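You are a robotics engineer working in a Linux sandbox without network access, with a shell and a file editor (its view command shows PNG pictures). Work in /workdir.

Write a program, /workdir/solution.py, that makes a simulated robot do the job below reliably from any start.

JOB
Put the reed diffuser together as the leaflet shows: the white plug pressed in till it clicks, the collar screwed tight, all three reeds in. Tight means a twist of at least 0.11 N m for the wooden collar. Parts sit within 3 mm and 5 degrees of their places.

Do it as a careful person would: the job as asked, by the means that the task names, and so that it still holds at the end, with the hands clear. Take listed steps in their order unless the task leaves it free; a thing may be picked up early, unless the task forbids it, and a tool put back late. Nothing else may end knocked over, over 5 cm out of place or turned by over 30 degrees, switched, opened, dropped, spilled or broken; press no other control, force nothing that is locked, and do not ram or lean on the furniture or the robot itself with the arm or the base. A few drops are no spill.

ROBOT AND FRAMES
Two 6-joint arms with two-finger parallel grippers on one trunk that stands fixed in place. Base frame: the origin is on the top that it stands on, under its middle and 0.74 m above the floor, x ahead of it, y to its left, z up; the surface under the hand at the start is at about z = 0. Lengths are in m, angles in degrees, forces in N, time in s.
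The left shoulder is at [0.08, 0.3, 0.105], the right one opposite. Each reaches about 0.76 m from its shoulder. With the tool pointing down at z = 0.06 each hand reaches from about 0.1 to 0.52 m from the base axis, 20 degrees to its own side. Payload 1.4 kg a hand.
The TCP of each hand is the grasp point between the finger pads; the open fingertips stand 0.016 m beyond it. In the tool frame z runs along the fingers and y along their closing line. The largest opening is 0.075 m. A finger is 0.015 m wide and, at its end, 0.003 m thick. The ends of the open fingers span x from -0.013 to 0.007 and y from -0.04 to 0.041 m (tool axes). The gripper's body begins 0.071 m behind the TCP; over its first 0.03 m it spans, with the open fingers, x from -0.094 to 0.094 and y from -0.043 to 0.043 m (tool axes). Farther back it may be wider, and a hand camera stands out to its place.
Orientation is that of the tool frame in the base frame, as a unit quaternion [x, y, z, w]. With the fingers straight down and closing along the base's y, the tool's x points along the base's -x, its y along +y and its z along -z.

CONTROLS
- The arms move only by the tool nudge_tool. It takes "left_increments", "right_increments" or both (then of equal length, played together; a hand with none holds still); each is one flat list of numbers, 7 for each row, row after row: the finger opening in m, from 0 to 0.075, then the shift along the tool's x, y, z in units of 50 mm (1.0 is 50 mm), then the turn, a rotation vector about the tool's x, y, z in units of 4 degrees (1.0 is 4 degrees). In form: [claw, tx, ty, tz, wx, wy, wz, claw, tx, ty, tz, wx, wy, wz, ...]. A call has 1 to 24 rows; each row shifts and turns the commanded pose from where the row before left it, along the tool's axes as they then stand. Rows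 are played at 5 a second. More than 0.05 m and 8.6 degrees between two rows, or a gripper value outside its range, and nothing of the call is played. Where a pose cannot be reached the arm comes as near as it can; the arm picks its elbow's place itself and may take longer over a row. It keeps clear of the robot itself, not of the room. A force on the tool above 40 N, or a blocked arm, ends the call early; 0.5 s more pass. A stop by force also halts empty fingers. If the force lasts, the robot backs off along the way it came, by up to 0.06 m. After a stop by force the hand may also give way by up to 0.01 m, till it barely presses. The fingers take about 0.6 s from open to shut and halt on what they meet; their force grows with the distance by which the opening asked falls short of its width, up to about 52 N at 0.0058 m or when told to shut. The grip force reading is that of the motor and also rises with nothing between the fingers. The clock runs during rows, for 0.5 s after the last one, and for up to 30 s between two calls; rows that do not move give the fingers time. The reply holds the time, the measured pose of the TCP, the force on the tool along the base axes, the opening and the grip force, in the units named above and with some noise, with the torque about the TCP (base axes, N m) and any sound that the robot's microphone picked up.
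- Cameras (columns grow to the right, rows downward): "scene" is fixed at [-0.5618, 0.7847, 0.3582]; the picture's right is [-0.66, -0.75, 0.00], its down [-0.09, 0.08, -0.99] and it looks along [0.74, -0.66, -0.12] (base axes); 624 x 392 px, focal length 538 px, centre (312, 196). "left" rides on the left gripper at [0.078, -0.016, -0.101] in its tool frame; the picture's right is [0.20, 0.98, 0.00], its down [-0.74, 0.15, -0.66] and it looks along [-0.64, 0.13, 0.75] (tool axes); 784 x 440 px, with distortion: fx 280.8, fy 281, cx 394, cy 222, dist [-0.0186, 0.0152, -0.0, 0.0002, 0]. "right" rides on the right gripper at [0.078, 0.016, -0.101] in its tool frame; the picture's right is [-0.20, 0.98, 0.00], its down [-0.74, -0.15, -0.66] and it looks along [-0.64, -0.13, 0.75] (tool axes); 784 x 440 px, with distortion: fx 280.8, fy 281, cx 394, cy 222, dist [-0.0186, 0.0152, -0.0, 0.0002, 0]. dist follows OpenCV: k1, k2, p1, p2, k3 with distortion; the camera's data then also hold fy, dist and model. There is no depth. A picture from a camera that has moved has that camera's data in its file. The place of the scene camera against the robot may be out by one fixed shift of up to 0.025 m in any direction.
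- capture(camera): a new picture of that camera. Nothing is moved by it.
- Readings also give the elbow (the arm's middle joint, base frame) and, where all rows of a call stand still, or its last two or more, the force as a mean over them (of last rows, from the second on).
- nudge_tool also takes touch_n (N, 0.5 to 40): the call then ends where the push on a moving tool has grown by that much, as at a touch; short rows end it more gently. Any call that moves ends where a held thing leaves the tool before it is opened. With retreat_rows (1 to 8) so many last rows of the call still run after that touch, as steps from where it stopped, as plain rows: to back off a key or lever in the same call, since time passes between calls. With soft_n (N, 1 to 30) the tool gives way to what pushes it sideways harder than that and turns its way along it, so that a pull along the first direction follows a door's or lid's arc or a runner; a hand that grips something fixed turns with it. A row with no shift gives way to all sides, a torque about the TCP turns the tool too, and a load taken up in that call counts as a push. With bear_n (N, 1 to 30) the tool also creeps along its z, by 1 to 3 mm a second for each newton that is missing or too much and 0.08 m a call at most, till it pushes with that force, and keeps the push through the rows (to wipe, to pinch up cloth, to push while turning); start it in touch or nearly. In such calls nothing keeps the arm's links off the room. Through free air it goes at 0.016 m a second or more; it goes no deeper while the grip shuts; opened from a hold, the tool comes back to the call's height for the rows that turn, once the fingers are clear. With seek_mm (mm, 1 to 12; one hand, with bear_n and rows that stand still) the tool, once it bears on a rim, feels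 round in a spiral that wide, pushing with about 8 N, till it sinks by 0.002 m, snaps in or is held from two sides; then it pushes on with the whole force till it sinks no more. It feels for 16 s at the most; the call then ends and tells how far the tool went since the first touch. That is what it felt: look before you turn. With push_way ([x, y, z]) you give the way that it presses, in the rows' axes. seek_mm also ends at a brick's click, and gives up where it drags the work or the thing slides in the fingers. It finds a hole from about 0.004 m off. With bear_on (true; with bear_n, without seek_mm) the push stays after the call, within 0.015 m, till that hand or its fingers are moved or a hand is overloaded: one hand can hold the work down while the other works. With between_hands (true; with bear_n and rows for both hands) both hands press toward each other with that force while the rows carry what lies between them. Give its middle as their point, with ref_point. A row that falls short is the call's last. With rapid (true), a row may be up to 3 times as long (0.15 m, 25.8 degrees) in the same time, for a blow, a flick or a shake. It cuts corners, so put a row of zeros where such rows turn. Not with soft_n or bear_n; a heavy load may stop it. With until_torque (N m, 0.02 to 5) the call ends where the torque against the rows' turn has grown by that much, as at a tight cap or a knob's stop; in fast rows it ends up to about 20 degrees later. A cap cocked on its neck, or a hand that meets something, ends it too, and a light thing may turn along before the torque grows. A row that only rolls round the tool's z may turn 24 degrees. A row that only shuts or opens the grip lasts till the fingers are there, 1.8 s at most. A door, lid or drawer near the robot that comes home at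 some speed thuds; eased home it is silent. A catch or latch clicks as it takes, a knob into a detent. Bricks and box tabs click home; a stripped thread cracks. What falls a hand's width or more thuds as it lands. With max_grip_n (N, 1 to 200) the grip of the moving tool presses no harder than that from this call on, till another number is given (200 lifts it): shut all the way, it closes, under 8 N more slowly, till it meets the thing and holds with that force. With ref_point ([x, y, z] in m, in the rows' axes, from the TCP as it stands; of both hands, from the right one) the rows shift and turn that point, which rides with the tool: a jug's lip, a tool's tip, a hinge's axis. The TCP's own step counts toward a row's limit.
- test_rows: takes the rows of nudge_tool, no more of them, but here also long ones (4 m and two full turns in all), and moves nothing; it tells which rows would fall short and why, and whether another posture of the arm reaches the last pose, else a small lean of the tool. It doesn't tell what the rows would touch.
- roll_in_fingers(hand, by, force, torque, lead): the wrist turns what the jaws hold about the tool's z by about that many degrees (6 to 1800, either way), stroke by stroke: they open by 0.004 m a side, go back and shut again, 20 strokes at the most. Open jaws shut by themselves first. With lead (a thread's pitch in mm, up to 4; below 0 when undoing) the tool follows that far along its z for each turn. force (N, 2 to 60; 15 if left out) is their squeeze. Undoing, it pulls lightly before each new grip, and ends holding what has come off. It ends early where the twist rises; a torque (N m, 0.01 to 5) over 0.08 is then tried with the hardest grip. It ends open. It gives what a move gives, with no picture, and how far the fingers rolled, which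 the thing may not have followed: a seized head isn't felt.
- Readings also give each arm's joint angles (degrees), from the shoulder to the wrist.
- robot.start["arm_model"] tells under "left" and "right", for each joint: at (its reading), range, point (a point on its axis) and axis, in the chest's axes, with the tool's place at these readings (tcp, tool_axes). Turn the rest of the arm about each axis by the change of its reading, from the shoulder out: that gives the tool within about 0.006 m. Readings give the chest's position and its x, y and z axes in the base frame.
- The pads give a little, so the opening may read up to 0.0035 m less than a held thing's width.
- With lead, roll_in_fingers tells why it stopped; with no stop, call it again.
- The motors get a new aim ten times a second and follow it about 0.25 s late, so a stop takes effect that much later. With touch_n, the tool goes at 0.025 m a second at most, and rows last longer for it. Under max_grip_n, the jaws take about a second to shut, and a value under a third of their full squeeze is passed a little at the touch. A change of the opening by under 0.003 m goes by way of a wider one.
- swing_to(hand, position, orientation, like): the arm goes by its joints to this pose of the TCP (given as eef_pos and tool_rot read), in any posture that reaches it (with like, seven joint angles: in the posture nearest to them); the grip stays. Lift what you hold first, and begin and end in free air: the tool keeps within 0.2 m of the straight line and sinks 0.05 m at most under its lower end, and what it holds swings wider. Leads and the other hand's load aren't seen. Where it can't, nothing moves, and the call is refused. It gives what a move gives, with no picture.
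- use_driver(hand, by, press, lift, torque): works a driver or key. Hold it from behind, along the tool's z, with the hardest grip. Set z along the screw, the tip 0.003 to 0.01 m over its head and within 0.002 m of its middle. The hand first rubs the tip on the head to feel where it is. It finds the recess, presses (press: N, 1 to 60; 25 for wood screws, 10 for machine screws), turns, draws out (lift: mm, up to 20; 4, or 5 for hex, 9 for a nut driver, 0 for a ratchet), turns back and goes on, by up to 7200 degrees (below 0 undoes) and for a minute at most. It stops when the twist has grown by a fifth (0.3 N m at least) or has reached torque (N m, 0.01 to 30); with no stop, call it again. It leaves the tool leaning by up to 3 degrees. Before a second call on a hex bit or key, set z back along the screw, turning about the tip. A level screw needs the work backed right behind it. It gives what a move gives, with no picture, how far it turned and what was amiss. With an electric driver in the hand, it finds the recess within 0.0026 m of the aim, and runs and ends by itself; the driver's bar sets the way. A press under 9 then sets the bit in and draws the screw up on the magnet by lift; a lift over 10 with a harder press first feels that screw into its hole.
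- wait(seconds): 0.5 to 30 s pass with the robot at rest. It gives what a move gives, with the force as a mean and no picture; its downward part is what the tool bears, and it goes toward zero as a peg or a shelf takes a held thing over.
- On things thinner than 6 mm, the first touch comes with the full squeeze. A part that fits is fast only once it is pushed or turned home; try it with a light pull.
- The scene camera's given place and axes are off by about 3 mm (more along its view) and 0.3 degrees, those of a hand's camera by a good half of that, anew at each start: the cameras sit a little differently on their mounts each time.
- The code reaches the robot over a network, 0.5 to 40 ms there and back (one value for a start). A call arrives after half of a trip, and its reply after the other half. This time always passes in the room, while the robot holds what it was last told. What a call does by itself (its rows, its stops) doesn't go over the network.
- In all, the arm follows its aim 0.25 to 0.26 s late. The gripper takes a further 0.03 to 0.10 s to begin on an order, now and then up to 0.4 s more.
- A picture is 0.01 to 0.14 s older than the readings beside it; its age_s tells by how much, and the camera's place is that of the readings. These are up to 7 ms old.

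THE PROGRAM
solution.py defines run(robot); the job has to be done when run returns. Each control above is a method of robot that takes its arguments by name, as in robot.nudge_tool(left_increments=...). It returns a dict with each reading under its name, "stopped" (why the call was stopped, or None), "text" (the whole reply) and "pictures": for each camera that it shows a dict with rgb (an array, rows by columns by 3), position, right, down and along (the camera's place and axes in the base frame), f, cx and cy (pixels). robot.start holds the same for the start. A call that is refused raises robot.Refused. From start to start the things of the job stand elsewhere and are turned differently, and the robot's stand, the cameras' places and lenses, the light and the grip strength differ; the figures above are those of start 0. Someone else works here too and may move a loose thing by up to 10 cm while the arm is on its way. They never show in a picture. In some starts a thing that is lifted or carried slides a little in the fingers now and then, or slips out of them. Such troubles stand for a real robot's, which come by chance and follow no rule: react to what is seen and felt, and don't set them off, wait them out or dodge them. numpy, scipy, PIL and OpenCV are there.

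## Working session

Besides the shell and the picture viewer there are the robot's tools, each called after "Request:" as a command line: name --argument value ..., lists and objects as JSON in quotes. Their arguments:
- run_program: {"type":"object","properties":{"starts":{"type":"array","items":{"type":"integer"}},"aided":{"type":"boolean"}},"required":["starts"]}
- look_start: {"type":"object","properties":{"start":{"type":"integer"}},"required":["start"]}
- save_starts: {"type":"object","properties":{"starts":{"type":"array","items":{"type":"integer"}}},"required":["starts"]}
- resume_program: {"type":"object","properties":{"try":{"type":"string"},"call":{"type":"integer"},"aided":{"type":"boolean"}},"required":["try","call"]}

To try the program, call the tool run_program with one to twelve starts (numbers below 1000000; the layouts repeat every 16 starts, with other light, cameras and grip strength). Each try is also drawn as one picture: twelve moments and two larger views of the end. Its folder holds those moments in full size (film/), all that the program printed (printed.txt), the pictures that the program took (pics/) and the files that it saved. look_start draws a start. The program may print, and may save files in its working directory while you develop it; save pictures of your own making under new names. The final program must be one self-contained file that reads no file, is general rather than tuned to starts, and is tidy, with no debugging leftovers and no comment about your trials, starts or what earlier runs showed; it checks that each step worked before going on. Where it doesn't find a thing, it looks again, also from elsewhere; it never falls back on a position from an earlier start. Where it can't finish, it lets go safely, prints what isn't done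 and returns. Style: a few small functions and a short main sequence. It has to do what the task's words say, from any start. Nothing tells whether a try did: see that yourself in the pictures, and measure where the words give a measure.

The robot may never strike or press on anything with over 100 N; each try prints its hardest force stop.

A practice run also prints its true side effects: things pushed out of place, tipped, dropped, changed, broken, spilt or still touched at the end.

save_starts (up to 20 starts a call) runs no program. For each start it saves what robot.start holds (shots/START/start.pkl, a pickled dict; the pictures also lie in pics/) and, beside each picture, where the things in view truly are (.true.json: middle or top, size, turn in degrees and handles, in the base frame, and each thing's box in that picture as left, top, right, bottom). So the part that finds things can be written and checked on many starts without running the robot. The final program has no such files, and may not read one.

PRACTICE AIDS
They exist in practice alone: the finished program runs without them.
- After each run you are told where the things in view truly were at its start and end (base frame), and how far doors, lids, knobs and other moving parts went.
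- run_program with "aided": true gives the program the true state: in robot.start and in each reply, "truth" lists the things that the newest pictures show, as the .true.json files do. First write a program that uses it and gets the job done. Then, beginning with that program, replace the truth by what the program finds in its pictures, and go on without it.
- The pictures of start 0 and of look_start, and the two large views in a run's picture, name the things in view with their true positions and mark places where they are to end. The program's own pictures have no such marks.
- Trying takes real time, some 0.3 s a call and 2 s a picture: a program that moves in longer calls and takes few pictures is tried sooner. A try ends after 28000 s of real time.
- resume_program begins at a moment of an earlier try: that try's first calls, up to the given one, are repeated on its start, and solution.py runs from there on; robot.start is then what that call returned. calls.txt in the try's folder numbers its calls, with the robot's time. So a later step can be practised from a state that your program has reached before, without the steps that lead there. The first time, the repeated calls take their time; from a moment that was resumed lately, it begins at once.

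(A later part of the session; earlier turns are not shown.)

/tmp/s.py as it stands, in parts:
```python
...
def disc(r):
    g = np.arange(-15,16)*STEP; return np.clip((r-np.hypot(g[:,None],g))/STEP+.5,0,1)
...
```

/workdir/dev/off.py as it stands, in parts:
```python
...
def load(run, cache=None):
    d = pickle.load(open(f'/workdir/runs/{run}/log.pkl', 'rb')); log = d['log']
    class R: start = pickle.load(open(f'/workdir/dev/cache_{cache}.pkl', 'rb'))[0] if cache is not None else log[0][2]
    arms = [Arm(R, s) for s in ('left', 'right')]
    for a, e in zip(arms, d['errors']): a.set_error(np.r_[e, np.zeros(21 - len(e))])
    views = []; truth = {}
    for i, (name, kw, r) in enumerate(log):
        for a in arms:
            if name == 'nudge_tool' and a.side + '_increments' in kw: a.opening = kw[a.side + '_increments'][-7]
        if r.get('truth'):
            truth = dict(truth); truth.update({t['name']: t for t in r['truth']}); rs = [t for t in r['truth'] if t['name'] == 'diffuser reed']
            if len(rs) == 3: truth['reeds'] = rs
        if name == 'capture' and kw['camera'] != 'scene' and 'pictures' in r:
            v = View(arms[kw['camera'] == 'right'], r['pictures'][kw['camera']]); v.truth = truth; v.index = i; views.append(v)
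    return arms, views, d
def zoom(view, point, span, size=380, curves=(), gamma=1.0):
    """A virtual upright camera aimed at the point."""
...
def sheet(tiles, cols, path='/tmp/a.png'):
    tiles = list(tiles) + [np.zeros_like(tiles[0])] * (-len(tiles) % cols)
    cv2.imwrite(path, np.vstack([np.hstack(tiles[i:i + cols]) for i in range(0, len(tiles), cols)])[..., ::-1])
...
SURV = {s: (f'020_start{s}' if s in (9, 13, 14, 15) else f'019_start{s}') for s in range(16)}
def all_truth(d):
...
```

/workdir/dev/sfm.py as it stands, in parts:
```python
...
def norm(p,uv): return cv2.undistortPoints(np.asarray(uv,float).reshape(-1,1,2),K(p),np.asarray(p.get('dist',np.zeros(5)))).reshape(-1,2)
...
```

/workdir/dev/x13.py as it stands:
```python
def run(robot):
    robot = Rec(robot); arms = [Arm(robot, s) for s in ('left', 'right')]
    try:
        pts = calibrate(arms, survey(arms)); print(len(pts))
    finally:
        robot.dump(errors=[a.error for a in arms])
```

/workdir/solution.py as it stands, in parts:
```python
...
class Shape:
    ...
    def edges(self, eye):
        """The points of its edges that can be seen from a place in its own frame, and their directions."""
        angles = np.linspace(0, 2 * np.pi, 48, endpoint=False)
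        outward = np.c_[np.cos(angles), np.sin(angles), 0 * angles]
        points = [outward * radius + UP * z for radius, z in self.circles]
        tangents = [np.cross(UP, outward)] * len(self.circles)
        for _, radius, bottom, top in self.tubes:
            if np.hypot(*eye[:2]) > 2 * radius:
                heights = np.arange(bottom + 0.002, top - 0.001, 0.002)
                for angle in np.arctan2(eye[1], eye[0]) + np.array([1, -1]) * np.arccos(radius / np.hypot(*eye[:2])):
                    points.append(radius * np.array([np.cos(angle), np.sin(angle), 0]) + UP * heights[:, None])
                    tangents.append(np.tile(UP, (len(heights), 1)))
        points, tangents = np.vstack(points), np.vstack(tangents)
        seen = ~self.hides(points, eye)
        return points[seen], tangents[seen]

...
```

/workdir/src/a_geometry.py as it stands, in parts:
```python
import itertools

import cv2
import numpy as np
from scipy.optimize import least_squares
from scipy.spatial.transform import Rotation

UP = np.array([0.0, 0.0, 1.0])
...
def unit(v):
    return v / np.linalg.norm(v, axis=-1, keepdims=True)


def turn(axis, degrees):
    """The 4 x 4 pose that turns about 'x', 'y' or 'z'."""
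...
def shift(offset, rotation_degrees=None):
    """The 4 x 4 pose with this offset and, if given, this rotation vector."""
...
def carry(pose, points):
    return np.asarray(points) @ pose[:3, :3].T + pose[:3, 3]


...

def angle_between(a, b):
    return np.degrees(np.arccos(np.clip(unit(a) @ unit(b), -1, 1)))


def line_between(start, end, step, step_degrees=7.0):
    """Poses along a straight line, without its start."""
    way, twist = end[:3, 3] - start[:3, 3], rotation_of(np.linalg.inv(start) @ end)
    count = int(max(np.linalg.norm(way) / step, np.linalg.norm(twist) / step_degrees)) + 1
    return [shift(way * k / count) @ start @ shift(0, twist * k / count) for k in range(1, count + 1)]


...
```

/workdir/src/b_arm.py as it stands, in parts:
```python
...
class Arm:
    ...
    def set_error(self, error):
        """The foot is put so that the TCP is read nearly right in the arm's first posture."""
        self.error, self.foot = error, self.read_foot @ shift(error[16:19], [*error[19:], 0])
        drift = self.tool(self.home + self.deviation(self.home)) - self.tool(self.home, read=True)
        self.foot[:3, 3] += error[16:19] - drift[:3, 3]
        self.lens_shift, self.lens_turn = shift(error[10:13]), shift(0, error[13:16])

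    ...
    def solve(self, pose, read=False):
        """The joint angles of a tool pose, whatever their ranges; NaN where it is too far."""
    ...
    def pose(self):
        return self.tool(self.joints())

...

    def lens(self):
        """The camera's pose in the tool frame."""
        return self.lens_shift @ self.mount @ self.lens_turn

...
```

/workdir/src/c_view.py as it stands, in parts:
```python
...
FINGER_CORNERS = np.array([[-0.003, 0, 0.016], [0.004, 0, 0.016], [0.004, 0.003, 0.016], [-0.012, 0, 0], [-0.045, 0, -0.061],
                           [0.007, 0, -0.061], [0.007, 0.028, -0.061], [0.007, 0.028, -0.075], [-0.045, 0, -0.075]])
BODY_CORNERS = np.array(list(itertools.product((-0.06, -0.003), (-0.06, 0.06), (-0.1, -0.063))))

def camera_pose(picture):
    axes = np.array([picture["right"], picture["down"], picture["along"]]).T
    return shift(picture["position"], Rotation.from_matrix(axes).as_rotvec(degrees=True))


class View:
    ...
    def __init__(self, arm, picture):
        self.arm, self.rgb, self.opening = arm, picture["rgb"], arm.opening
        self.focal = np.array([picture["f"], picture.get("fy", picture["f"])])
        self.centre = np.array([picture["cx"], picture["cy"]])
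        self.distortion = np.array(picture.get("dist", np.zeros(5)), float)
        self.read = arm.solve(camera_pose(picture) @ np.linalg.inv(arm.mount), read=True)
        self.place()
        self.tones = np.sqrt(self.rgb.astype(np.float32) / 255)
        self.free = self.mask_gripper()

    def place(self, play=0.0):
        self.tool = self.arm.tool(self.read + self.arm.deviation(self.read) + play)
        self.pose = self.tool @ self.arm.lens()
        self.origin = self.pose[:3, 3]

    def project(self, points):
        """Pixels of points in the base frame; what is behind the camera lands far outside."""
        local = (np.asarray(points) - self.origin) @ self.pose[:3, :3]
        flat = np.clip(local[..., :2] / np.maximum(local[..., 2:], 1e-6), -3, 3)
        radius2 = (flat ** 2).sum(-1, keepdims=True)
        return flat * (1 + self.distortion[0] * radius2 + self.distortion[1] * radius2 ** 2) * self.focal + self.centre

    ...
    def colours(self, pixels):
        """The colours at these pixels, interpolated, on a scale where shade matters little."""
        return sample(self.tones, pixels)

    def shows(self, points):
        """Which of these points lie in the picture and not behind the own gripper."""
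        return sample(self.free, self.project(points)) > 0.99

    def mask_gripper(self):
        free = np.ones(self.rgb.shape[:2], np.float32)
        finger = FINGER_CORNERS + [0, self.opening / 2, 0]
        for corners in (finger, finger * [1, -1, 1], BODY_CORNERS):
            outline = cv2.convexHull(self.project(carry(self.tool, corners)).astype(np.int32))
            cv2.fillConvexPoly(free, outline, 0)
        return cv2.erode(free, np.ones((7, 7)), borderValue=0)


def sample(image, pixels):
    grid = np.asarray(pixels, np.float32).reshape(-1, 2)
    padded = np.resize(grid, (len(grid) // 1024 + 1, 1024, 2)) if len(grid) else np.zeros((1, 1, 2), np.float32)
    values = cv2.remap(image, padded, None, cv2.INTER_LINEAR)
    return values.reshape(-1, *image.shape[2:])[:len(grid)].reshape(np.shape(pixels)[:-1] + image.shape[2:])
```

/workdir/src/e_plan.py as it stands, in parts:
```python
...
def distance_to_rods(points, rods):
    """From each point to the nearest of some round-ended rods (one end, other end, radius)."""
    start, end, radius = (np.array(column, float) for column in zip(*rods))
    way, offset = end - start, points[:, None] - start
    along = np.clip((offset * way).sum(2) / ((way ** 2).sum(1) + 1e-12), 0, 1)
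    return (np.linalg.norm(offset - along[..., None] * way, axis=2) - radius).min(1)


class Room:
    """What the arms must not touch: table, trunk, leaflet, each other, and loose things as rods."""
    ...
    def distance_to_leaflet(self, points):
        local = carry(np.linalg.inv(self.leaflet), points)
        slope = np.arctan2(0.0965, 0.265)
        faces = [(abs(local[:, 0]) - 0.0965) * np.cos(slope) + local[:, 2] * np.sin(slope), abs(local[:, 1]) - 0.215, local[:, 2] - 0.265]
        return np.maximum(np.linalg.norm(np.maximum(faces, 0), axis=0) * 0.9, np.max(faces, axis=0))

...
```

```bash
cd /workdir && python - <<'E'
p='src/a_geometry.py'; s=open(p).read()
s=s.replace("import itertools\n","import copy\nimport itertools\n")
s=s.replace("from scipy.optimize import least_squares\n","from scipy.spatial.distance import cdist\n")
s=s.replace('''def line_between(''','''def stood_along(point, axis):
    """The pose at a point whose z runs along the axis."""
    return shift(point) @ turn("z", np.degrees(np.arctan2(axis[1], axis[0]))) @ turn("y", angle_between(axis, UP))


def tilt_of(pose):
    return angle_between(pose[:3, 2], UP)


def line_between(''')
s=s.replace('''def angle_between(a, b):
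    return np.degrees(np.arccos(np.clip(unit(a) @ unit(b), -1, 1)))
''','''def angle_between(a, b):
    return np.degrees(np.arccos(np.clip(unit(a) @ unit(b), -1, 1)))


def around(degrees):
    """Level unit vectors with these headings."""
    angle = np.radians(degrees)
    return np.stack([np.cos(angle), np.sin(angle), 0 * angle], -1)
''')
open(p,'w').write(s)

p='src/c_view.py'; s=open(p).read()
s=s.replace('''        self.arm, self.rgb, self.opening = arm, picture["rgb"], arm.opening
''','''        self.arm, self.rgb = arm, picture["rgb"]
''')
s=s.replace('''        self.free = self.mask_gripper()
''','''        self.free = np.pad(np.ones(np.subtract(self.rgb.shape[:2], 6), np.float32), 3)
        self.cover(*gripper_blocks(self.tool, arm.width()))
''')
a=s.index('    def mask_gripper'); b=s.index('def sample')
s=s[:a]+'''    def cover(self, *blocks):
        """Marks what lies behind these convex blocks, given by their corners, as not shown."""
        self.free = self.free.copy()
        for corners in blocks:
            if ((corners - self.origin) @ self.pose[:3, 2]).min() > 0.005:
                outline = cv2.convexHull(self.project(corners).round().astype(np.int32))
                cv2.fillConvexPoly(self.free, outline, 0)
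                cv2.polylines(self.free, [outline], True, 0, 5)

    def without(self, *blocks):
        view = copy.copy(self)
        view.cover(*blocks)
        return view


'''+s[b:]
s=s.replace('''def camera_pose(''','''def gripper_blocks(tool, width):
    finger = FINGER_CORNERS + [0, width / 2, 0]
    return [carry(tool, corners) for corners in (finger, finger * [1, -1, 1], BODY_CORNERS)]


def camera_pose(''')
s=s.replace('"""Which of these points lie in the picture and not behind the own gripper."""','"""Which of these points lie in the picture and are not covered."""')
open(p,'w').write(s)

p='src/b_arm.py'; s=open(p).read()
s=s.replace('''    def lens(self):''','''    def width(self):
        return self.reply[self.side + "_gripper_width"]

    def lens(self):''')
open(p,'w').write(s)

p='dev/off.py'; s=open(p).read()
s=s.replace("    for a, e in zip(arms, d['errors']): a.set_error(np.r_[e, np.zeros(21 - len(e))])\n",
"    if run[:3] in ('019', '020'): d['errors'] = pickle.load(open(f\"/workdir/dev/err_{run.split('start')[1]}.pkl\", 'rb'))\n    for a, e in zip(arms, d['errors']): a.set_error(e)\n")
s=s.replace("            if name == 'nudge_tool' and a.side + '_increments' in kw: a.opening = kw[a.side + '_increments'][-7]\n",
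"            if name == 'nudge_tool' and a.side + '_increments' in kw: a.opening = kw[a.side + '_increments'][-7]\n            if a.side + '_gripper_width' in r: a.reply = r\n")
s=s.replace("v.truth = truth; v.index = i;","v.truth = truth; v.index = i; v.hands = [(a.pose(), a.width()) for a in arms];")
open(p,'w').write(s)
E
cat > src/f_fit.py <<'E'


# ---------------------------------------------------------------- laying the parts onto pictures

def best_step(misses, x, weight):
    """One Gauss-Newton step for unknowns that are scaled by how well they were known before."""
    miss = misses(x)
    slopes = np.array([misses(x + step) - miss for step in np.eye(len(x)) * 1e-3]).T / 1e-3
    return x - np.linalg.solve(slopes.T * weight @ slopes + np.eye(len(x)), slopes.T * weight @ miss + x)


def crosswise(along):
    return unit(along)[..., ::-1] * [1, -1]


class Shape:
    """A round part as tubes (inner radius, outer radius, bottom, top) and the circles (radius, z) that show as
    edges, in mm. Its frame lies in the middle of its top face. It is held at a depth under that face, with the
    fingertips that far past its axis."""

    def __init__(self, tubes, circles, depth=0, past=0):
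        self.tubes, self.circles = np.array(tubes) / 1000, np.array(circles) / 1000
        self.radius, self.height = self.tubes[:, 1].max(), -self.tubes[:, 2].min()
        self.depth, self.past = depth / 1000, past / 1000

    def rods(self, pose):
        return [(carry(pose, UP * bottom), carry(pose, UP * top), radius) for _, radius, bottom, top in self.tubes]

    def corners(self, pose):
        ring = around(np.arange(0, 360, 20))
        return carry(pose, np.vstack([ring * tube[1] + UP * z for tube in self.tubes for z in tube[2:]]))

    def middle(self, pose):
        return carry(pose, -UP * self.height / 2)

    def edges(self, eye):
        """The points of its edges that can be seen from a place in its own frame, and their directions."""
        outward = around(np.arange(0, 360, 7.5))
        points = [outward * radius + UP * z for radius, z in self.circles]
        tangents = [np.cross(UP, outward)] * len(self.circles)
        for _, radius, bottom, top in self.tubes:
            if np.hypot(*eye[:2]) > 2 * radius:
                heights = np.arange(bottom + 0.002, top - 0.001, 0.002)
                for angle in np.arctan2(eye[1], eye[0]) + np.array([1, -1]) * np.arccos(radius / np.hypot(*eye[:2])):
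                    points.append(radius * around(np.degrees(angle)) + UP * heights[:, None])
                    tangents.append(np.tile(UP, (len(heights), 1)))
        points, tangents = np.vstack(points), np.vstack(tangents)
        seen = ~self.hides(points, eye)
        return points[seen], tangents[seen]

    def hides(self, points, eye):
        steps = points[:, None] + unit(eye - points)[:, None] * np.geomspace(0.0004, 0.05, 24)[:, None]
        radius, z = np.hypot(steps[..., 0], steps[..., 1]), steps[..., 2]
        return np.any([((radius > inner) & (radius < outer - 1e-5) & (z > bottom) & (z < top)).any(1)
                       for inner, outer, bottom, top in self.tubes], axis=0)

    def evidence(self, view, pixels, normals):
        """How much these pixels look like an edge across the normals."""
        return np.linalg.norm(view.colours(pixels + normals) - view.colours(pixels - normals), axis=-1)

    def trace(self, view, pose, reach):
        """For the edge points in view: the point, the pixel of the best edge near it, its normal and its evidence."""
        points, tangents = self.edges(carry(np.linalg.inv(pose), view.origin))
        shown = view.shows(carry(pose, points))
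        points, tangents = points[shown], tangents[shown]
        pixels = view.project(carry(pose, points))
        normals = crosswise(view.project(carry(pose, points + 1e-4 * tangents)) - pixels)
        offsets = np.arange(-2 * reach, 2 * reach + 0.01, 0.25 if reach < 2 else 0.5)
        probes = pixels[:, None] + normals[:, None] * offsets[:, None]
        strength = sum(self.evidence(view, probes + side * crosswise(normals)[:, None], normals[:, None]) for side in (-1, 0, 1)) / 3
        padded = np.pad(strength, ((0, 0), (1, 1)), constant_values=9)
        strength = strength * ((strength >= padded[:, :-2]) & (strength >= padded[:, 2:]))
        best = (np.minimum(strength, 0.1 + strength / 4) * np.exp(-(offsets / reach) ** 2 / 2)).argmax(1)
        return points, pixels + normals * offsets[best, None], normals, strength[np.arange(len(best)), best]

    def fit(self, views, pose, spread=(0.004, 0.004, 0.004, 5), reaches=(4, 3, 2, 1.5, 1, 1)):
        """Lays the part's edges onto those in the pictures. Spread is how well its place (m) and its lean (degrees)
        are known. Returns the pose and the share of its edges that were found."""
        spread, x, pivot = np.r_[spread, spread[3]], np.zeros(5), shift(self.middle(pose))

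        def posed(x):
            lean = pose[:3, :2] @ (x * spread)[3:]
            return pivot @ shift((x * spread)[:3], lean) @ shift(-pivot[:3, 3]) @ pose

        def misses(x):
            now = posed(x)
            return np.concatenate([((view.project(carry(now, points)) - pixels) * normals).sum(1)
                                   for view, points, pixels, normals, _ in traces])

        views = [view for view in views if view.shows(self.corners(pose)).mean() > 0.2]
        for reach in reaches:
            traces = [(view, *self.trace(view, posed(x), reach)) for view in views]
            strength = np.concatenate([[]] + [trace[4] for trace in traces])
            if len(strength) < 12:
                return pose, 0.0
            for _ in range(2):
                x = best_step(misses, x, np.clip(strength / 0.1, 0, 1) ** 2 / (reach ** 2 + 4 * misses(x) ** 2))
        return posed(x), np.mean((abs(misses(x)) < 1) * np.clip(strength / 0.06, 0, 1))


class Glass(Shape):
    """The bottle, of which only the rim shows, as a thin dark line."""

    def corners(self, pose):
        return carry(pose, self.edges(UP)[0])

    def middle(self, pose):
        return pose[:3, 3]

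    def edges(self, eye):
        outward = around(np.arange(0, 360, 5))
        return outward * self.circles[0, 0], np.cross(UP, outward)

    def evidence(self, view, pixels, normals):
        left, middle, right = (view.colours(pixels + side * normals).mean(-1) for side in (-2, 0, 2))
        return 2 * np.minimum(left, right) - 2 * middle


class Reed(Shape):
    """A thin dark rod."""

    def trace(self, view, pose, reach):
        """Like an edge's trace, for the rod's middle line and its two ends."""
        points = -UP * np.linspace(0.03, 0.97, 48)[:, None] * self.height
        points = points[view.shows(carry(pose, points)) & (carry(pose, points)[:, 2] > self.hidden_under(pose))]
        if len(points) < 6:
            return points[:0], np.zeros((0, 2)), np.zeros((0, 2)), np.zeros(0)
        places = carry(pose, points)
        pixels = view.project(places)
        normals = crosswise(view.project(places + 1e-4 * pose[:3, 2]) - pixels)
        aside = unit(np.cross(pose[:3, 2], places - view.origin)) * self.radius
        half = abs(((view.project(places + aside) - pixels) * normals).sum(1))[:, None]
        offsets = np.linspace(-3 * reach, 3 * reach, 41)

        def gray(aside):
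            return view.colours(pixels[:, None] + normals[:, None] * (offsets + aside)[..., None]).mean(-1)
        left, right = gray(-half - 1) - gray(-half + 1), gray(half + 1) - gray(half - 1)
        dark = (2 * np.minimum(left, right) + left + right) / 4
        along, ends = (points[:, 2] - points[0, 2]) / (points[-1, 2] - points[0, 2]), np.arange(len(offsets))
        lines = (ends[:, None, None] * (1 - along) + ends[None, :, None] * along).round().astype(int).reshape(-1, len(points))
        liking = np.minimum(dark, 0.1 + dark / 4) * np.exp(-(offsets / reach) ** 2 / 30)
        line = lines[liking[np.arange(len(points)), lines].sum(1).argmax()]
        near = np.where(abs(ends - line[:, None]) * reach <= 6, dark, -1)
        traces = [(points, pixels + normals * offsets[near.argmax(1), None], normals, near.max(1))]
        traces += [self.trace_end(view, pose, end, way) for end, way in ((0 * UP, UP), (-UP * self.height, -UP)) if reach < 3]
        return [np.concatenate(column) for column in zip(*traces)]

    def hidden_under(self, pose):
        """The height up to which a standing reed may be hidden in its socket."""
        return 0.045 if tilt_of(pose) < 10 else -1.0

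    def trace_end(self, view, pose, end, outward):
        sight = end - carry(np.linalg.inv(pose), view.origin)
        end = end + unit(sight * [1, 1, 0]) * self.radius * np.sign(-sight @ outward)
        places = carry(pose, end + outward * np.arange(-0.008, 0.008, 0.0002)[:, None])
        pixels = view.project(places)
        way = unit(pixels[-1] - pixels[0])
        rise = sum(view.colours(pixels + step * way).mean(-1) * np.sign(step) for step in (-2, -1, 1, 2)) / 2
        copies = 4 * int(view.shows(places).all() and places[:, 2].min() > self.hidden_under(pose))
        return [np.repeat([value], copies, axis=0) for value in (end, pixels[rise.argmax()], way, rise.max())]

    def corners(self, pose):
        return carry(pose, np.vstack([around(np.arange(0, 360, 90)) * self.radius - UP * z for z in np.linspace(0, self.height, 8)]))


PLUG = Shape([(9.5, 15, -8, 0), (9.5, 12, -20, -8)], [(15, 0), (9.5, 0), (15, -8), (12, -20), (9.5, -20)], depth=4, past=4)
COLLAR = Shape([(11, 21.5, -4, 0), (17.5, 21.5, -29, -4)], [(21.5, 0), (11, 0), (21.5, -29), (17.5, -29)], depth=10, past=8)
BOTTLE = Glass([(12, 15, -18, 0), (0, 29, -100, -18)], [(13.2, 0)])
REED = Reed([(0, 2.5, -175, 0)], [], depth=45, past=10)
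E
cat > src/g_find.py <<'E'


# ---------------------------------------------------------------- finding things on the table

CELL = 0.002
GRID = np.stack(np.meshgrid(np.arange(-0.1, 0.66, CELL), np.arange(-0.56, 0.56, CELL), [0.0], indexing="ij"), -1)[:, :, 0]
BOARD_HEIGHT = 0.009


def overlay(views, z, likeness):
    """A plan of the level plane at this height: the mean of a likeness over the views that show each place."""
    total, count = 0.0, 1.0
    for view in views:
        pixels = view.project(GRID + UP * z).astype(np.float32)
        shown = cv2.remap(view.free, pixels, None, cv2.INTER_LINEAR) > 0.99
        total = total + shown * likeness(view, lambda image: cv2.remap(image, pixels, None, cv2.INTER_LINEAR))
        count = count + shown
    return (total / count).astype(np.float32)


def standing_out(image, kind, size):
    return cv2.morphologyEx(image, kind, np.ones((size, size)))


def small_and_white(view, plan):
    return np.minimum(standing_out(plan(view.tones.min(2)), cv2.MORPH_TOPHAT, 17), 0.2)


def small_and_brown(view, plan):
    red, green, blue = cv2.split(plan(view.tones))
    return np.minimum(standing_out(green, cv2.MORPH_BLACKHAT, 33), 0.25) * (red > 1.15 * blue)


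def thin_and_dark(view, plan):
    return plan(np.minimum(standing_out(view.tones.mean(2), cv2.MORPH_BLACKHAT, 5), 0.1))


def like_paper(view, plan):
    red, _, blue = cv2.split(plan(view.tones))
    table = np.median((blue / (red + 0.01))[75:275, 80:480][red[75:275, 80:480] > 0.5]) if (red[75:275, 80:480] > 0.5).any() else 1
    return (blue > 1.15 * table * red) & (red > blue) & (red > 0.5)


def ring(outer, inner=-1.0):
    """A kernel that takes the mean over a ring or a disc."""
    steps = np.arange(-16, 17) * CELL
    radius = np.hypot(steps[:, None], steps)
    weights = np.clip((outer - radius) / CELL + 0.5, 0, 1) - np.clip((inner - radius) / CELL + 0.5, 0, 1)
    return weights / weights.sum()


LOOKS = {PLUG: (small_and_white, 2 * ring(0.015) - ring(0.025)),
         COLLAR: (small_and_brown, 2 * ring(0.021) - ring(0.03)),
         BOTTLE: (thin_and_dark, ring(0.0147, 0.0117) - ring(0.019, 0.008))}


def spots(views, shape, z, allowed, count):
    """The places at this height that look most like the part."""
    likeness, kernel = LOOKS[shape]
    response = cv2.filter2D(overlay(views, z, likeness), -1, kernel) * allowed
    best = response.max()
    for _ in range(count):
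        spot = GRID[np.unravel_index(response.argmax(), response.shape)]
        if response.max() > 0.5 * best > 0:
            yield spot + UP * z
        response[np.linalg.norm(GRID - spot, axis=2) < 0.03] = 0


def nearest_views(views, point, count):
    views = [view for view in views if view.shows(point)]
    return sorted(views, key=lambda view: np.linalg.norm(view.origin - point))[:count]


def resting_poses(shape, spot):
    """The ways in which a part may lie there: upright, upside down or on its side."""
    axes = [UP, -UP, *around(np.arange(0, 360, 45))]
    heights = [shape.height / 2] * 2 + [shape.radius] * 8
    return [stood_along(spot * [1, 1, 0] + UP * (z + BOARD_HEIGHT / 2), axis) @ shift(UP * shape.height / 2) for axis, z in zip(axes, heights)]


def best_fit(views, shape, guesses, spread):
    """The best fit from any of these first guesses."""
    rough = [shape.fit(nearest_views(views, shape.middle(guess), 4), guess, spread, (4, 3, 2, 1)) for guess in guesses]
    rough.sort(key=lambda fit: -fit[1])
    fits = [shape.fit(nearest_views(views, shape.middle(pose), 8), pose, spread, (2, 1.5, 1, 1)) for pose, _ in rough[:3]]
    return max(fits, key=lambda fit: fit[1], default=(None, 0.0))


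def find_leaflet(views):
    """The leaflet's pose, from the front edge of its foot."""
    paper, steps, best = overlay(views, 0.006, like_paper), np.arange(-125, 126) * CELL, (-np.inf, None)
    for yaw in range(-30, 31, 2):
        ahead, aside = (steps[:, None] * axis[0] + steps * axis[1] for axis in around(np.array([yaw, yaw + 90])))
        inside = (ahead > 0) & (ahead < 0.02) & (abs(aside) < 0.21)
        outside = (abs(ahead) < 0.02) & (abs(aside) < 0.24) & ~inside
        response = cv2.filter2D(paper, -1, (inside * 1.0 - outside) / inside.sum(), borderType=cv2.BORDER_CONSTANT)
        if response.max() > best[0]:
            foot = GRID[np.unravel_index(response.argmax(), response.shape)]
            best = response.max(), shift(foot) @ turn("z", yaw) @ shift([0.0945, 0, 0])
    return best[::-1]


def dark_voxels(views):
    """The places over the table that lie on a thin black line in most of the views that show them."""
    places = np.stack(np.meshgrid(np.arange(0, 0.54, 0.004), np.arange(-0.5, 0.5, 0.004), np.arange(0.003, 0.19, 0.005)), -1)
    places = places.reshape(-1, 3).astype(np.float32)
    hits, misses = np.zeros((2, len(places)))
    for view in views:
        gray = view.tones.max(2)
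        lines = (standing_out(gray, cv2.MORPH_BLACKHAT, 15) > 0.3 * gray + 0.03).astype(np.uint8)
        pixels = view.project(places)
        hit = sample(cv2.dilate(lines, np.ones((3, 3))).astype(np.float32), pixels) > 0.5
        shown = sample(view.free * (cv2.blur(gray, (21, 21)) > 0.4), pixels) > 0.99
        hits, misses = hits + (shown & hit), misses + (shown & ~hit)
        places, hits, misses = (column[misses < 3] for column in (places, hits, misses))
    return places[(hits >= 3) & (hits > 2.5 * misses)].astype(float)


def rows_of_voxels(places):
    """Reed poses along straight rows of voxels, the longest first."""
    random = np.random.default_rng(0)
    for _ in range(10):
        if len(places) < 12:
            return
        rows, apart = [], cdist(places, places)
        pairs = np.argwhere((apart > 0.05) & (apart < REED.height))
        for a, b in random.permutation(pairs)[:1500]:
            way = unit(places[b] - places[a])
            along = (places - (places[a] + places[b]) / 2) @ way
            near = (np.linalg.norm(np.cross(places - places[a], way), axis=1) < 0.004) & (abs(along) < 0.14)
            rows.append((len(np.unique(along[near] // 0.007)), near))
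        length, near = max(rows, key=lambda row: row[0], default=(0, None))
        if length < 8:
            return
        centre = places[near].mean(0)
        way = np.linalg.svd(places[near] - centre)[2][0]
        way = way * np.sign(way[2] + 1e-9)
        yield stood_along(centre + way * ((places[near] - centre) @ way).max(), way)
        places = places[distance_to_rods(places, [(centre - way * 0.12, centre + way * 0.12, 0)]) > 0.012]
E
cat > /tmp/t1.py <<'E'
exec(open('/workdir/dev/off.py').read())
for s in range(int(sys.argv[1]),16,2):
    arms, views, d = load(SURV[s]); T = all_truth(d); t0=time.time()
    L, q = find_leaflet(views); lf=T['diffuser leaflet']
    line=f"{s:2d} leaflet {((L[:2,3]-lf['centre'][:2])*1000).round()} {np.degrees(np.arctan2(L[1,0],L[0,0]))-lf['yaw']-90:.0f} q{q:.2f} {time.time()-t0:.1f}s"
    room = Room(arms); room.leaflet = L; G = GRID.reshape(-1,3)
    allowed = ((room.distance_to_leaflet(G) > .01) & (np.linalg.norm(G,axis=1) > .06) & (distance_to_rods(G, [([.06,.22,0],[.06,.38,0],.035),([.06,-.22,0],[.06,-.38,0],.035)])>0)).reshape(GRID.shape[:2])
    for name, sh, z in (('neck plug',PLUG,.018),('wooden collar',COLLAR,.02),('diffuser bottle',BOTTLE,.1)):
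        t0=time.time(); line += f'\n{s:2d}    {name[-6:]:6s}'
        for p in spots(views, sh, z, allowed, 4):
            P, q = best_fit(views, sh, [shift(p)] if sh is BOTTLE else resting_poses(sh, p), (.005,.005,.005,1 if sh is BOTTLE else 12))
            e = (sh.middle(P) - T[name]['centre'] - UP*.05*(sh is BOTTLE))*1000
            line += f" | {q:.2f} t{tilt_of(P):.0f}" + (f" *{e.round(1)} {T[name]['tilt']}" if np.linalg.norm(e)<20 else '')
        line += f' {time.time()-t0:.0f}s'
    t0=time.time(); V = dark_voxels(views); line += f'\n{s:2d}    reeds {len(V)} {time.time()-t0:.0f}s'
    for g in rows_of_voxels(V):
        P, q = best_fit(views, REED, [g], (.005,.005,.005,5)); e = min((REED.middle(P)-t['centre'] for t in T['reeds']), key=np.linalg.norm)*1000
        line += f" | {q:.2f} t{tilt_of(P):.0f}" + (f" *{e.round()}" if np.linalg.norm(e)<20 else f' {REED.middle(P).round(2)}')
    print(line, f'{time.time()-t0:.0f}s', flush=True)
E
export OMP_NUM_THREADS=1 OPENBLAS_NUM_THREADS=1; python /tmp/t1.py 0 > /tmp/o0 & python /tmp/t1.py 1 > /tmp/o1; wait; sort -n -s /tmp/o0 /tmp/o1
```

```text
 0 leaflet [-2. -1.] 0 q0.81 1.8s
 0    k plug | 0.83 t0 *[ 1.3 -1.   0.2] 0 | 0.35 t87 | 0.52 t171 | 0.32 t93 8s
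 0    collar | 0.89 t1 *[ 1.7 -0.7 -0.3] 0 | 0.48 t77 | 0.48 t83 | 0.41 t87 6s
 0    bottle | 0.65 t1 *[ 1.3 -0.4  0.3] 0 2s
 0    reeds 2208 4s | 0.56 t61 [0.07 0.24 0.14] | 0.85 t1 *[ 1. -1. -1.] | 0.79 t2 *[ 2. -0. -2.] | 0.79 t3 *[ 1.  2. -2.] | 0.36 t86 [ 0.54 -0.2   0.12] | 0.19 t73 [ 0.52 -0.12  0.08] | 0.23 t70 [ 0.51 -0.11  0.06] | 0.39 t22 [ 0.06 -0.03  0.1 ] | 0.58 t91 [ 0.28 -0.17  0.01] | 0.78 t1 [ 0.32 -0.23  0.04] 15s
 1 leaflet [-2. -0.] 0 q0.79 2.0s
 1    k plug | 0.87 t1 *[ 1.5  0.3 -1.1] 0 | 0.41 t84 | 0.49 t102 | 0.43 t167 8s
 1    collar | 0.85 t16 *[ 0.7 -0.  -0.9] 16 | 0.37 t87 | 0.38 t8 | 0.37 t102 8s
 1    bottle | 0.67 t3 *[ 1.   0.3 -0.2] 0 2s
 1    reeds 4007 4s | 0.92 t2 *[ 1. -1. -1.] | 0.95 t2 *[ 1. -0. -1.] | 0.96 t2 *[ 1.  0. -0.] | 0.34 t86 [ 0.53 -0.12  0.11] | 0.20 t86 [ 0.5  -0.1   0.06] | 0.24 t8 [ 0.51 -0.16  0.04] | 0.47 t24 [0.06 0.03 0.11] | 0.18 t87 [ 0.5  -0.1   0.08] | 0.23 t85 [ 0.49 -0.1   0.04] | 0.40 t42 [ 0.04 -0.32  0.06] 24s
 2 leaflet [-4.  0.] -1 q0.77 2.0s
 2    k plug | 0.79 t1 *[-0.7  1.  -0.4] 0 | 0.32 t106 | 0.51 t86 | 0.41 t91 11s
 2    collar | 0.58 t170 *[1.5 2.7 1.3] 0 | 0.43 t80 | 0.67 t80 | 0.58 t91 7s
 2    bottle | 0.60 t2 *[-1.4  1.5  0.1] 0 1s
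 2    reeds 1371 4s | 0.75 t2 *[-1.  0. -2.] | 0.86 t2 *[-1.  0. -2.] | 0.55 t1 *[-1.  2. -1.] | 0.35 t23 [0.05 0.03 0.11] | 0.59 t60 [0.04 0.29 0.11] | 0.17 t80 [ 0.52 -0.01  0.05] | 0.44 t54 [0.51 0.5  0.09] | 0.24 t50 [-0.01 -0.04  0.05] | 0.31 t29 [0.04 0.   0.07] 12s
 3 leaflet [-3.  1.] -1 q0.74 2.0s
 3    k plug | 0.80 t1 *[ 0.6 -0.3  0.2] 0 | 0.38 t84 | 0.35 t92 | 0.33 t90 11s
 3    collar | 0.87 t1 *[ 0.3  1.1 -0.9] 0 | 0.37 t98 | 0.36 t99 | 0.50 t15 8s
 3    bottle | 0.77 t3 *[0.7 0.5 0.3] 0 2s
 3    reeds 1948 4s | 0.89 t1 *[1. 0. 0.] | 0.73 t3 *[ 0.  1. -2.] | 0.83 t2 *[ 1.  1. -1.] | 0.22 t80 [0.52 0.04 0.05] | 0.19 t78 [0.53 0.03 0.07] | 0.28 t25 [0.04 0.02 0.11] | 0.21 t50 [ 0.01 -0.03  0.01] | 0.22 t95 [0.52 0.04 0.03] | 0.20 t52 [ 0.04 -0.33  0.07] | 0.20 t76 [0.52 0.05 0.04] 15s
 4 leaflet [-3. -2.] 0 q0.74 2.2s
 4    k plug | 0.87 t0 *[-1.3 -2.9 -0.7] 0 | 0.46 t96 | 0.35 t90 | 0.44 t95 11s
 4    collar | 0.91 t1 *[-1.4 -2.9 -0.7] 0 | 0.37 t94 | 0.49 t95 | 0.42 t16 9s
 4    bottle | 0.71 t3 *[-0.9 -1.9 -0.1] 0 1s
 4    reeds 2657 4s | 0.95 t1 *[ 1. -4. -2.] | 0.98 t2 *[ 0. -3. -1.] | 0.93 t2 *[ 1. -4. -2.] | 0.33 t89 [ 0.48 -0.06  0.11] | 0.32 t88 [ 0.47 -0.13  0.11] | 0.35 t25 [0.05 0.03 0.09] | 0.19 t78 [ 0.45 -0.04  0.07] | 0.15 t85 [0.12 0.21 0.01] | 0.58 t59 [0.06 0.25 0.14] | 0.18 t85 [ 0.43 -0.04  0.05] 17s
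 5 leaflet [-3. -2.] 0 q0.80 2.2s
 5    k plug | 0.86 t0 *[ 0.8  0.9 -0.7] 0 | 0.45 t90 | 0.41 t91 | 0.48 t91 10s
 5    collar | 0.86 t0 *[ 1.   0.5 -0.9] 0 | 0.36 t86 | 0.47 t94 | 0.48 t171 6s
 5    bottle | 0.75 t3 *[ 0.9  0.2 -0.2] 0 1s
 5    reeds 2500 4s | 0.71 t2 *[ 0. -0. -1.] | 0.88 t2 *[ 0.  0. -2.] | 0.85 t2 *[ 0.  0. -1.] | 0.37 t26 [0.06 0.02 0.12] | 0.27 t61 [ 0.04 -0.32  0.08] | 0.22 t71 [ 0.54 -0.1   0.06] | 0.15 t88 [ 0.53 -0.1   0.06] | 0.77 t2 [ 0.27 -0.11  0.07] | 0.27 t27 [ 0.06 -0.    0.11] | 0.30 t89 [ 0.51 -0.09  0.02] 15s
 6 leaflet [ 0. -4.] 0 q0.77 1.8s
 6    k plug | 0.73 t5 *[ 3.2  1.9 -0.1] 0 | 0.37 t90 | 0.42 t110 | 0.34 t88 10s
 6    collar | 0.50 t5 *[ 2.6  1.2 -0.6] 18 | 0.36 t95 | 0.40 t78 | 0.51 t91 8s
 6    bottle | 0.81 t3 *[ 1.9  0.6 -0.1] 0 1s
 6    reeds 1043 3s | 0.65 t1 *[ 0.  2. -1.] | 0.80 t1 *[ 1.  2. -1.] | 0.78 t1 *[ 1.  2. -2.] | 0.36 t52 [0.05 0.28 0.11] | 0.27 t31 [0.5  0.12 0.04] | 0.37 t62 [ 0.07 -0.23  0.14] | 0.30 t63 [ 0.01 -0.04  0.01] | 0.17 t90 [0.52 0.05 0.05] | 0.26 t32 [0.03 0.02 0.08] | 0.30 t30 [0.47 0.25 0.02] 10s
 7 leaflet [-3.  1.] 0 q0.74 2.0s
 7    k plug | 0.75 t2 *[-2.3  4.   0.2] 0 | 0.30 t92 | 0.45 t97 | 0.41 t77 10s
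 7    collar | 0.86 t0 *[ 0.3  3.6 -0.5] 0 | 0.29 t92 | 0.36 t87 | 0.28 t104 7s
 7    bottle | 0.66 t1 *[-1.1  2.6  0.2] 0 1s
 7    reeds 2403 4s | 0.84 t2 *[-3.  4.  1.] | 0.94 t3 *[-2.  3. -1.] | 0.90 t2 *[-3.  4.  0.] | 0.38 t61 [0.06 0.25 0.13] | 0.37 t90 [ 0.48 -0.12  0.11] | 0.53 t3 [ 0.27 -0.23  0.1 ] | 0.13 t79 [ 0.45 -0.09  0.06] | 0.39 t91 [ 0.17 -0.19  0.01] | 0.30 t23 [0.05 0.02 0.09] | 0.90 t2 *[-3.  4.  0.] 12s
 8 leaflet [-4.  1.] -1 q0.67 1.4s
 8    k plug | 0.68 t4 *[0.4 3.1 0.9] 0 | 0.47 t174 | 0.37 t112 | 0.45 t82 9s
 8    collar | 0.50 t169 *[ 0.1 -0.4  1.8] 0 | 0.36 t90 | 0.38 t94 | 0.36 t80 7s
 8    bottle | 0.76 t4 *[0.2 2.6 0.6] 0 1s
 8    reeds 2944 4s | 0.98 t2 *[-1.  1.  0.] | 0.99 t2 *[-1.  1. -0.] | 1.00 t2 *[-1.  1. -1.] | 0.56 t71 [0.05 0.28 0.11] | 0.45 t87 [ 0.48 -0.24  0.11] | 0.30 t86 [ 0.48 -0.16  0.11] | 0.43 t81 [ 0.48 -0.25  0.11] | 0.27 t47 [0.01 0.03 0.02] | 0.21 t29 [ 0.46 -0.21  0.09] | 0.34 t31 [ 0.46 -0.08  0.11] 16s
 9 leaflet [-4.  0.] 0 q0.81 1.5s
 9    k plug | 0.75 t5 *[ 1.1 -0.2 -0.3] 0 | 0.35 t90 | 0.53 t168 | 0.36 t77 10s
 9    collar | 0.87 t0 *[ 1.1 -0.1 -1.3] 0 | 0.31 t100 | 0.28 t89 | 0.51 t83 8s
 9    bottle | 0.58 t2 *[ 0.8  1.3 -0.1] 0 2s
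 9    reeds 1460 3s | 0.75 t1 *[ 0.  0. -2.] | 0.88 t1 *[-1. -0. -1.] | 0.65 t1 *[-0.  0. -1.] | 0.31 t30 [0.5  0.02 0.04] | 0.37 t33 [0.05 0.   0.08] | 0.42 t55 [0.04 0.28 0.11] | 0.23 t71 [ 0.52 -0.05  0.06] | 0.25 t29 [0.05 0.02 0.12] | 0.33 t28 [ 0.05 -0.01  0.09] | 0.12 t89 [ 0.45 -0.05  0.03] 11s
10 leaflet [-3.  0.] 1 q0.77 1.9s
10    k plug | 0.34 t90 | 0.78 t7 *[ 0.9  1.6 -0.7] 0 | 0.40 t78 | 0.44 t104 10s
10    collar | 0.43 t92 *[ 1.2 -3.2  2.5] 16 | 0.30 t127 | 0.32 t93 | 0.39 t83 9s
10    bottle | 0.76 t2 *[ 0.8  1.2 -0.2] 0 2s
10    reeds 1227 4s | 0.89 t1 *[ 1.  0. -1.] | 0.90 t2 *[ 2.  1. -3.] | 0.87 t3 *[ 0.  1. -2.] | 0.52 t73 [0.02 0.31 0.1 ] | 0.30 t29 [ 0.46 -0.03  0.04] | 0.21 t24 [0.06 0.01 0.1 ] | 0.23 t31 [ 0.49 -0.15  0.1 ] | 0.25 t32 [ 0.06 -0.    0.09] 10s
11 leaflet [-4. -3.] 0 q0.76 1.9s
11    k plug | 0.83 t1 *[ 0.7 -1.1 -0.1] 0 | 0.44 t89 | 0.41 t91 | 0.45 t100 11s
11    collar | 0.92 t0 *[-0.1  0.1 -0.1] 0 | 0.38 t95 | 0.44 t84 | 0.46 t93 8s
11    bottle | 0.74 t3 *[-0.8 -0.5 -0.1] 0 2s
11    reeds 2533 4s | 0.96 t1 *[-1. -1. -2.] | 0.90 t1 *[-0. -1. -1.] | 0.91 t2 *[-1. -1. -2.] | 0.32 t87 [ 0.47 -0.07  0.12] | 0.44 t90 [ 0.46 -0.14  0.12] | 0.22 t80 [ 0.44 -0.06  0.07] | 0.51 t40 [ 0.03 -0.31  0.07] | 0.32 t88 [ 0.47 -0.07  0.11] | 0.33 t37 [ 0.02 -0.01  0.02] | 0.25 t28 [ 0.46 -0.11  0.11] 15s
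12 leaflet [-2.  0.] 0 q0.81 2.0s
12    k plug | 0.84 t10 *[-0.9 -0.6  0.4] 0 | 0.44 t101 | 0.55 t161 | 0.43 t87 9s
12    collar | 0.95 t0 *[ 0.6 -0.3 -0.4] 0 | 0.48 t46 | 0.39 t91 | 0.43 t96 9s
12    bottle | 0.63 t2 *[0.7 0.1 0.3] 0 1s
12    reeds 3203 3s | 0.86 t1 *[0. 0. 1.] | 0.91 t2 *[ 2.  1. -1.] | 0.85 t2 *[ 1.  0. -1.] | 0.43 t89 [ 0.53 -0.01  0.11] | 0.26 t72 [0.5  0.01 0.06] | 0.66 t60 [0.05 0.28 0.12] | 0.85 t2 *[ 1.  0. -1.] | 0.30 t87 [ 0.53 -0.09  0.11] | 0.24 t91 [0.49 0.02 0.05] | 0.28 t43 [ 0.02 -0.02  0.02] 19s
13 leaflet [-3. -0.] 1 q0.78 1.9s
13    k plug | 0.83 t1 *[-0.2 -0.2  0. ] 0 | 0.49 t82 | 0.38 t84 | 0.49 t105 9s
13    collar | 0.85 t0 *[-0.3 -0.5 -0.8] 0 | 0.55 t90 | 0.85 t90 | 0.57 t95 6s
13    bottle | 0.73 t3 *[-0.1  1.1  0.2] 0 1s
13    reeds 2713 4s | 0.87 t1 *[ 0.  0. -1.] | 0.87 t3 *[ 0. -0. -2.] | 0.85 t2 *[-0.  0. -1.] | 0.57 t90 [ 0.3  -0.19  0.01] | 0.60 t60 [0.06 0.25 0.14] | 0.29 t33 [ 0.06 -0.    0.11] | 0.23 t70 [ 0.52 -0.12  0.06] | 0.32 t43 [ 0.02 -0.02  0.02] | 0.44 t39 [ 0.03 -0.31  0.06] | 0.30 t85 [ 0.55 -0.13  0.12] 15s
14 leaflet [-4. -2.] -1 q0.75 2.0s
14    k plug | 0.84 t8 *[-0.1 -2.3 -0.5] 0 | 0.43 t89 | 0.32 t87 | 0.36 t85 9s
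14    collar | 0.48 t94 *[  0.6 -10.1   7. ] 14 | 0.43 t142 | 0.34 t97 *[ 4.1 18.4  6.2] 14 | 0.31 t84 9s
14    bottle | 0.67 t2 *[ 0.4 -0.6  0.8] 0 1s
14    reeds 1807 3s | 0.90 t3 *[ 1.  0. -2.] | 0.83 t1 *[ 1. -0. -2.] | 0.85 t1 *[-0. -0. -0.] | 0.44 t87 [ 0.5  -0.15  0.11] | 0.35 t32 [0.49 0.01 0.11] | 0.30 t85 [ 0.51 -0.17  0.11] | 0.34 t58 [ 0.01 -0.04  0.01] | 0.22 t90 [ 0.5  -0.16  0.13] | 0.47 t40 [ 0.03 -0.31  0.06] | 0.19 t61 [ 0.46 -0.17  0.04] 12s
15 leaflet [-3. -1.] 0 q0.79 1.8s
15    k plug | 0.83 t2 *[-0.2  0.   0.2] 0 | 0.34 t89 | 0.39 t76 | 0.45 t76 9s
15    collar | 0.92 t0 *[-0.3 -0.2 -0.4] 0 | 0.39 t48 | 0.41 t48 | 0.57 t76 7s
15    bottle | 0.59 t1 *[-0.  -0.7  0.4] 0 2s
15    reeds 2408 3s | 0.91 t2 *[ 1.  0. -2.] | 0.86 t1 *[ 0. -1. -2.] | 0.84 t2 *[-1.  0.  1.] | 0.38 t90 [ 0.5  -0.09  0.11] | 0.73 t1 [ 0.3  -0.21  0.06] | 0.36 t92 [ 0.5  -0.16  0.12] | 0.23 t79 [ 0.47 -0.07  0.07] | 0.39 t93 [ 0.5  -0.1   0.11] | 0.40 t23 [0.05 0.03 0.11] | 0.60 t60 [0.06 0.25 0.14] 14s
```

```bash
cd /workdir && cat > /tmp/s2.py <<'E'
exec(open('/workdir/dev/off.py').read())
tiles=[]
for s in (2, 6, 8, 10, 14):
    arms, views, d = load(SURV[s]); T = all_truth(d)
    c = np.array(T['wooden collar']['centre'])
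    vs = nearest_views(views, c, 8)
    print(s, [int(np.linalg.norm(v.origin-c)*1000) for v in vs], [((p-c)*1000).round() for p in spots(views, COLLAR, .02, np.linalg.norm(GRID-c,axis=2)<.05, 1)])
    t = [zoom(v, c, .09, 196) for v in vs]
    tiles += t + [np.zeros((196,196,3),np.uint8)]*(8-len(t))
sheet(tiles,8)
E
python /tmp/s2.py
```

```text
2 [336, 373, 401, 460, 540, 580, 601, 608] [array([2., 8., 5.])]
6 [347, 374, 392, 393, 479, 554, 590, 595] [array([ 0., -3.,  0.])]
8 [355, 376, 392, 409, 412, 414, 432, 434] [array([ 1., -5.,  5.])]
10 [347, 391, 394, 394, 406, 413, 461, 488] [array([ 1., -4.,  0.])]
14 [360, 419, 507, 556, 556, 561, 583, 776] [array([ -2., -10.,   1.])]
```

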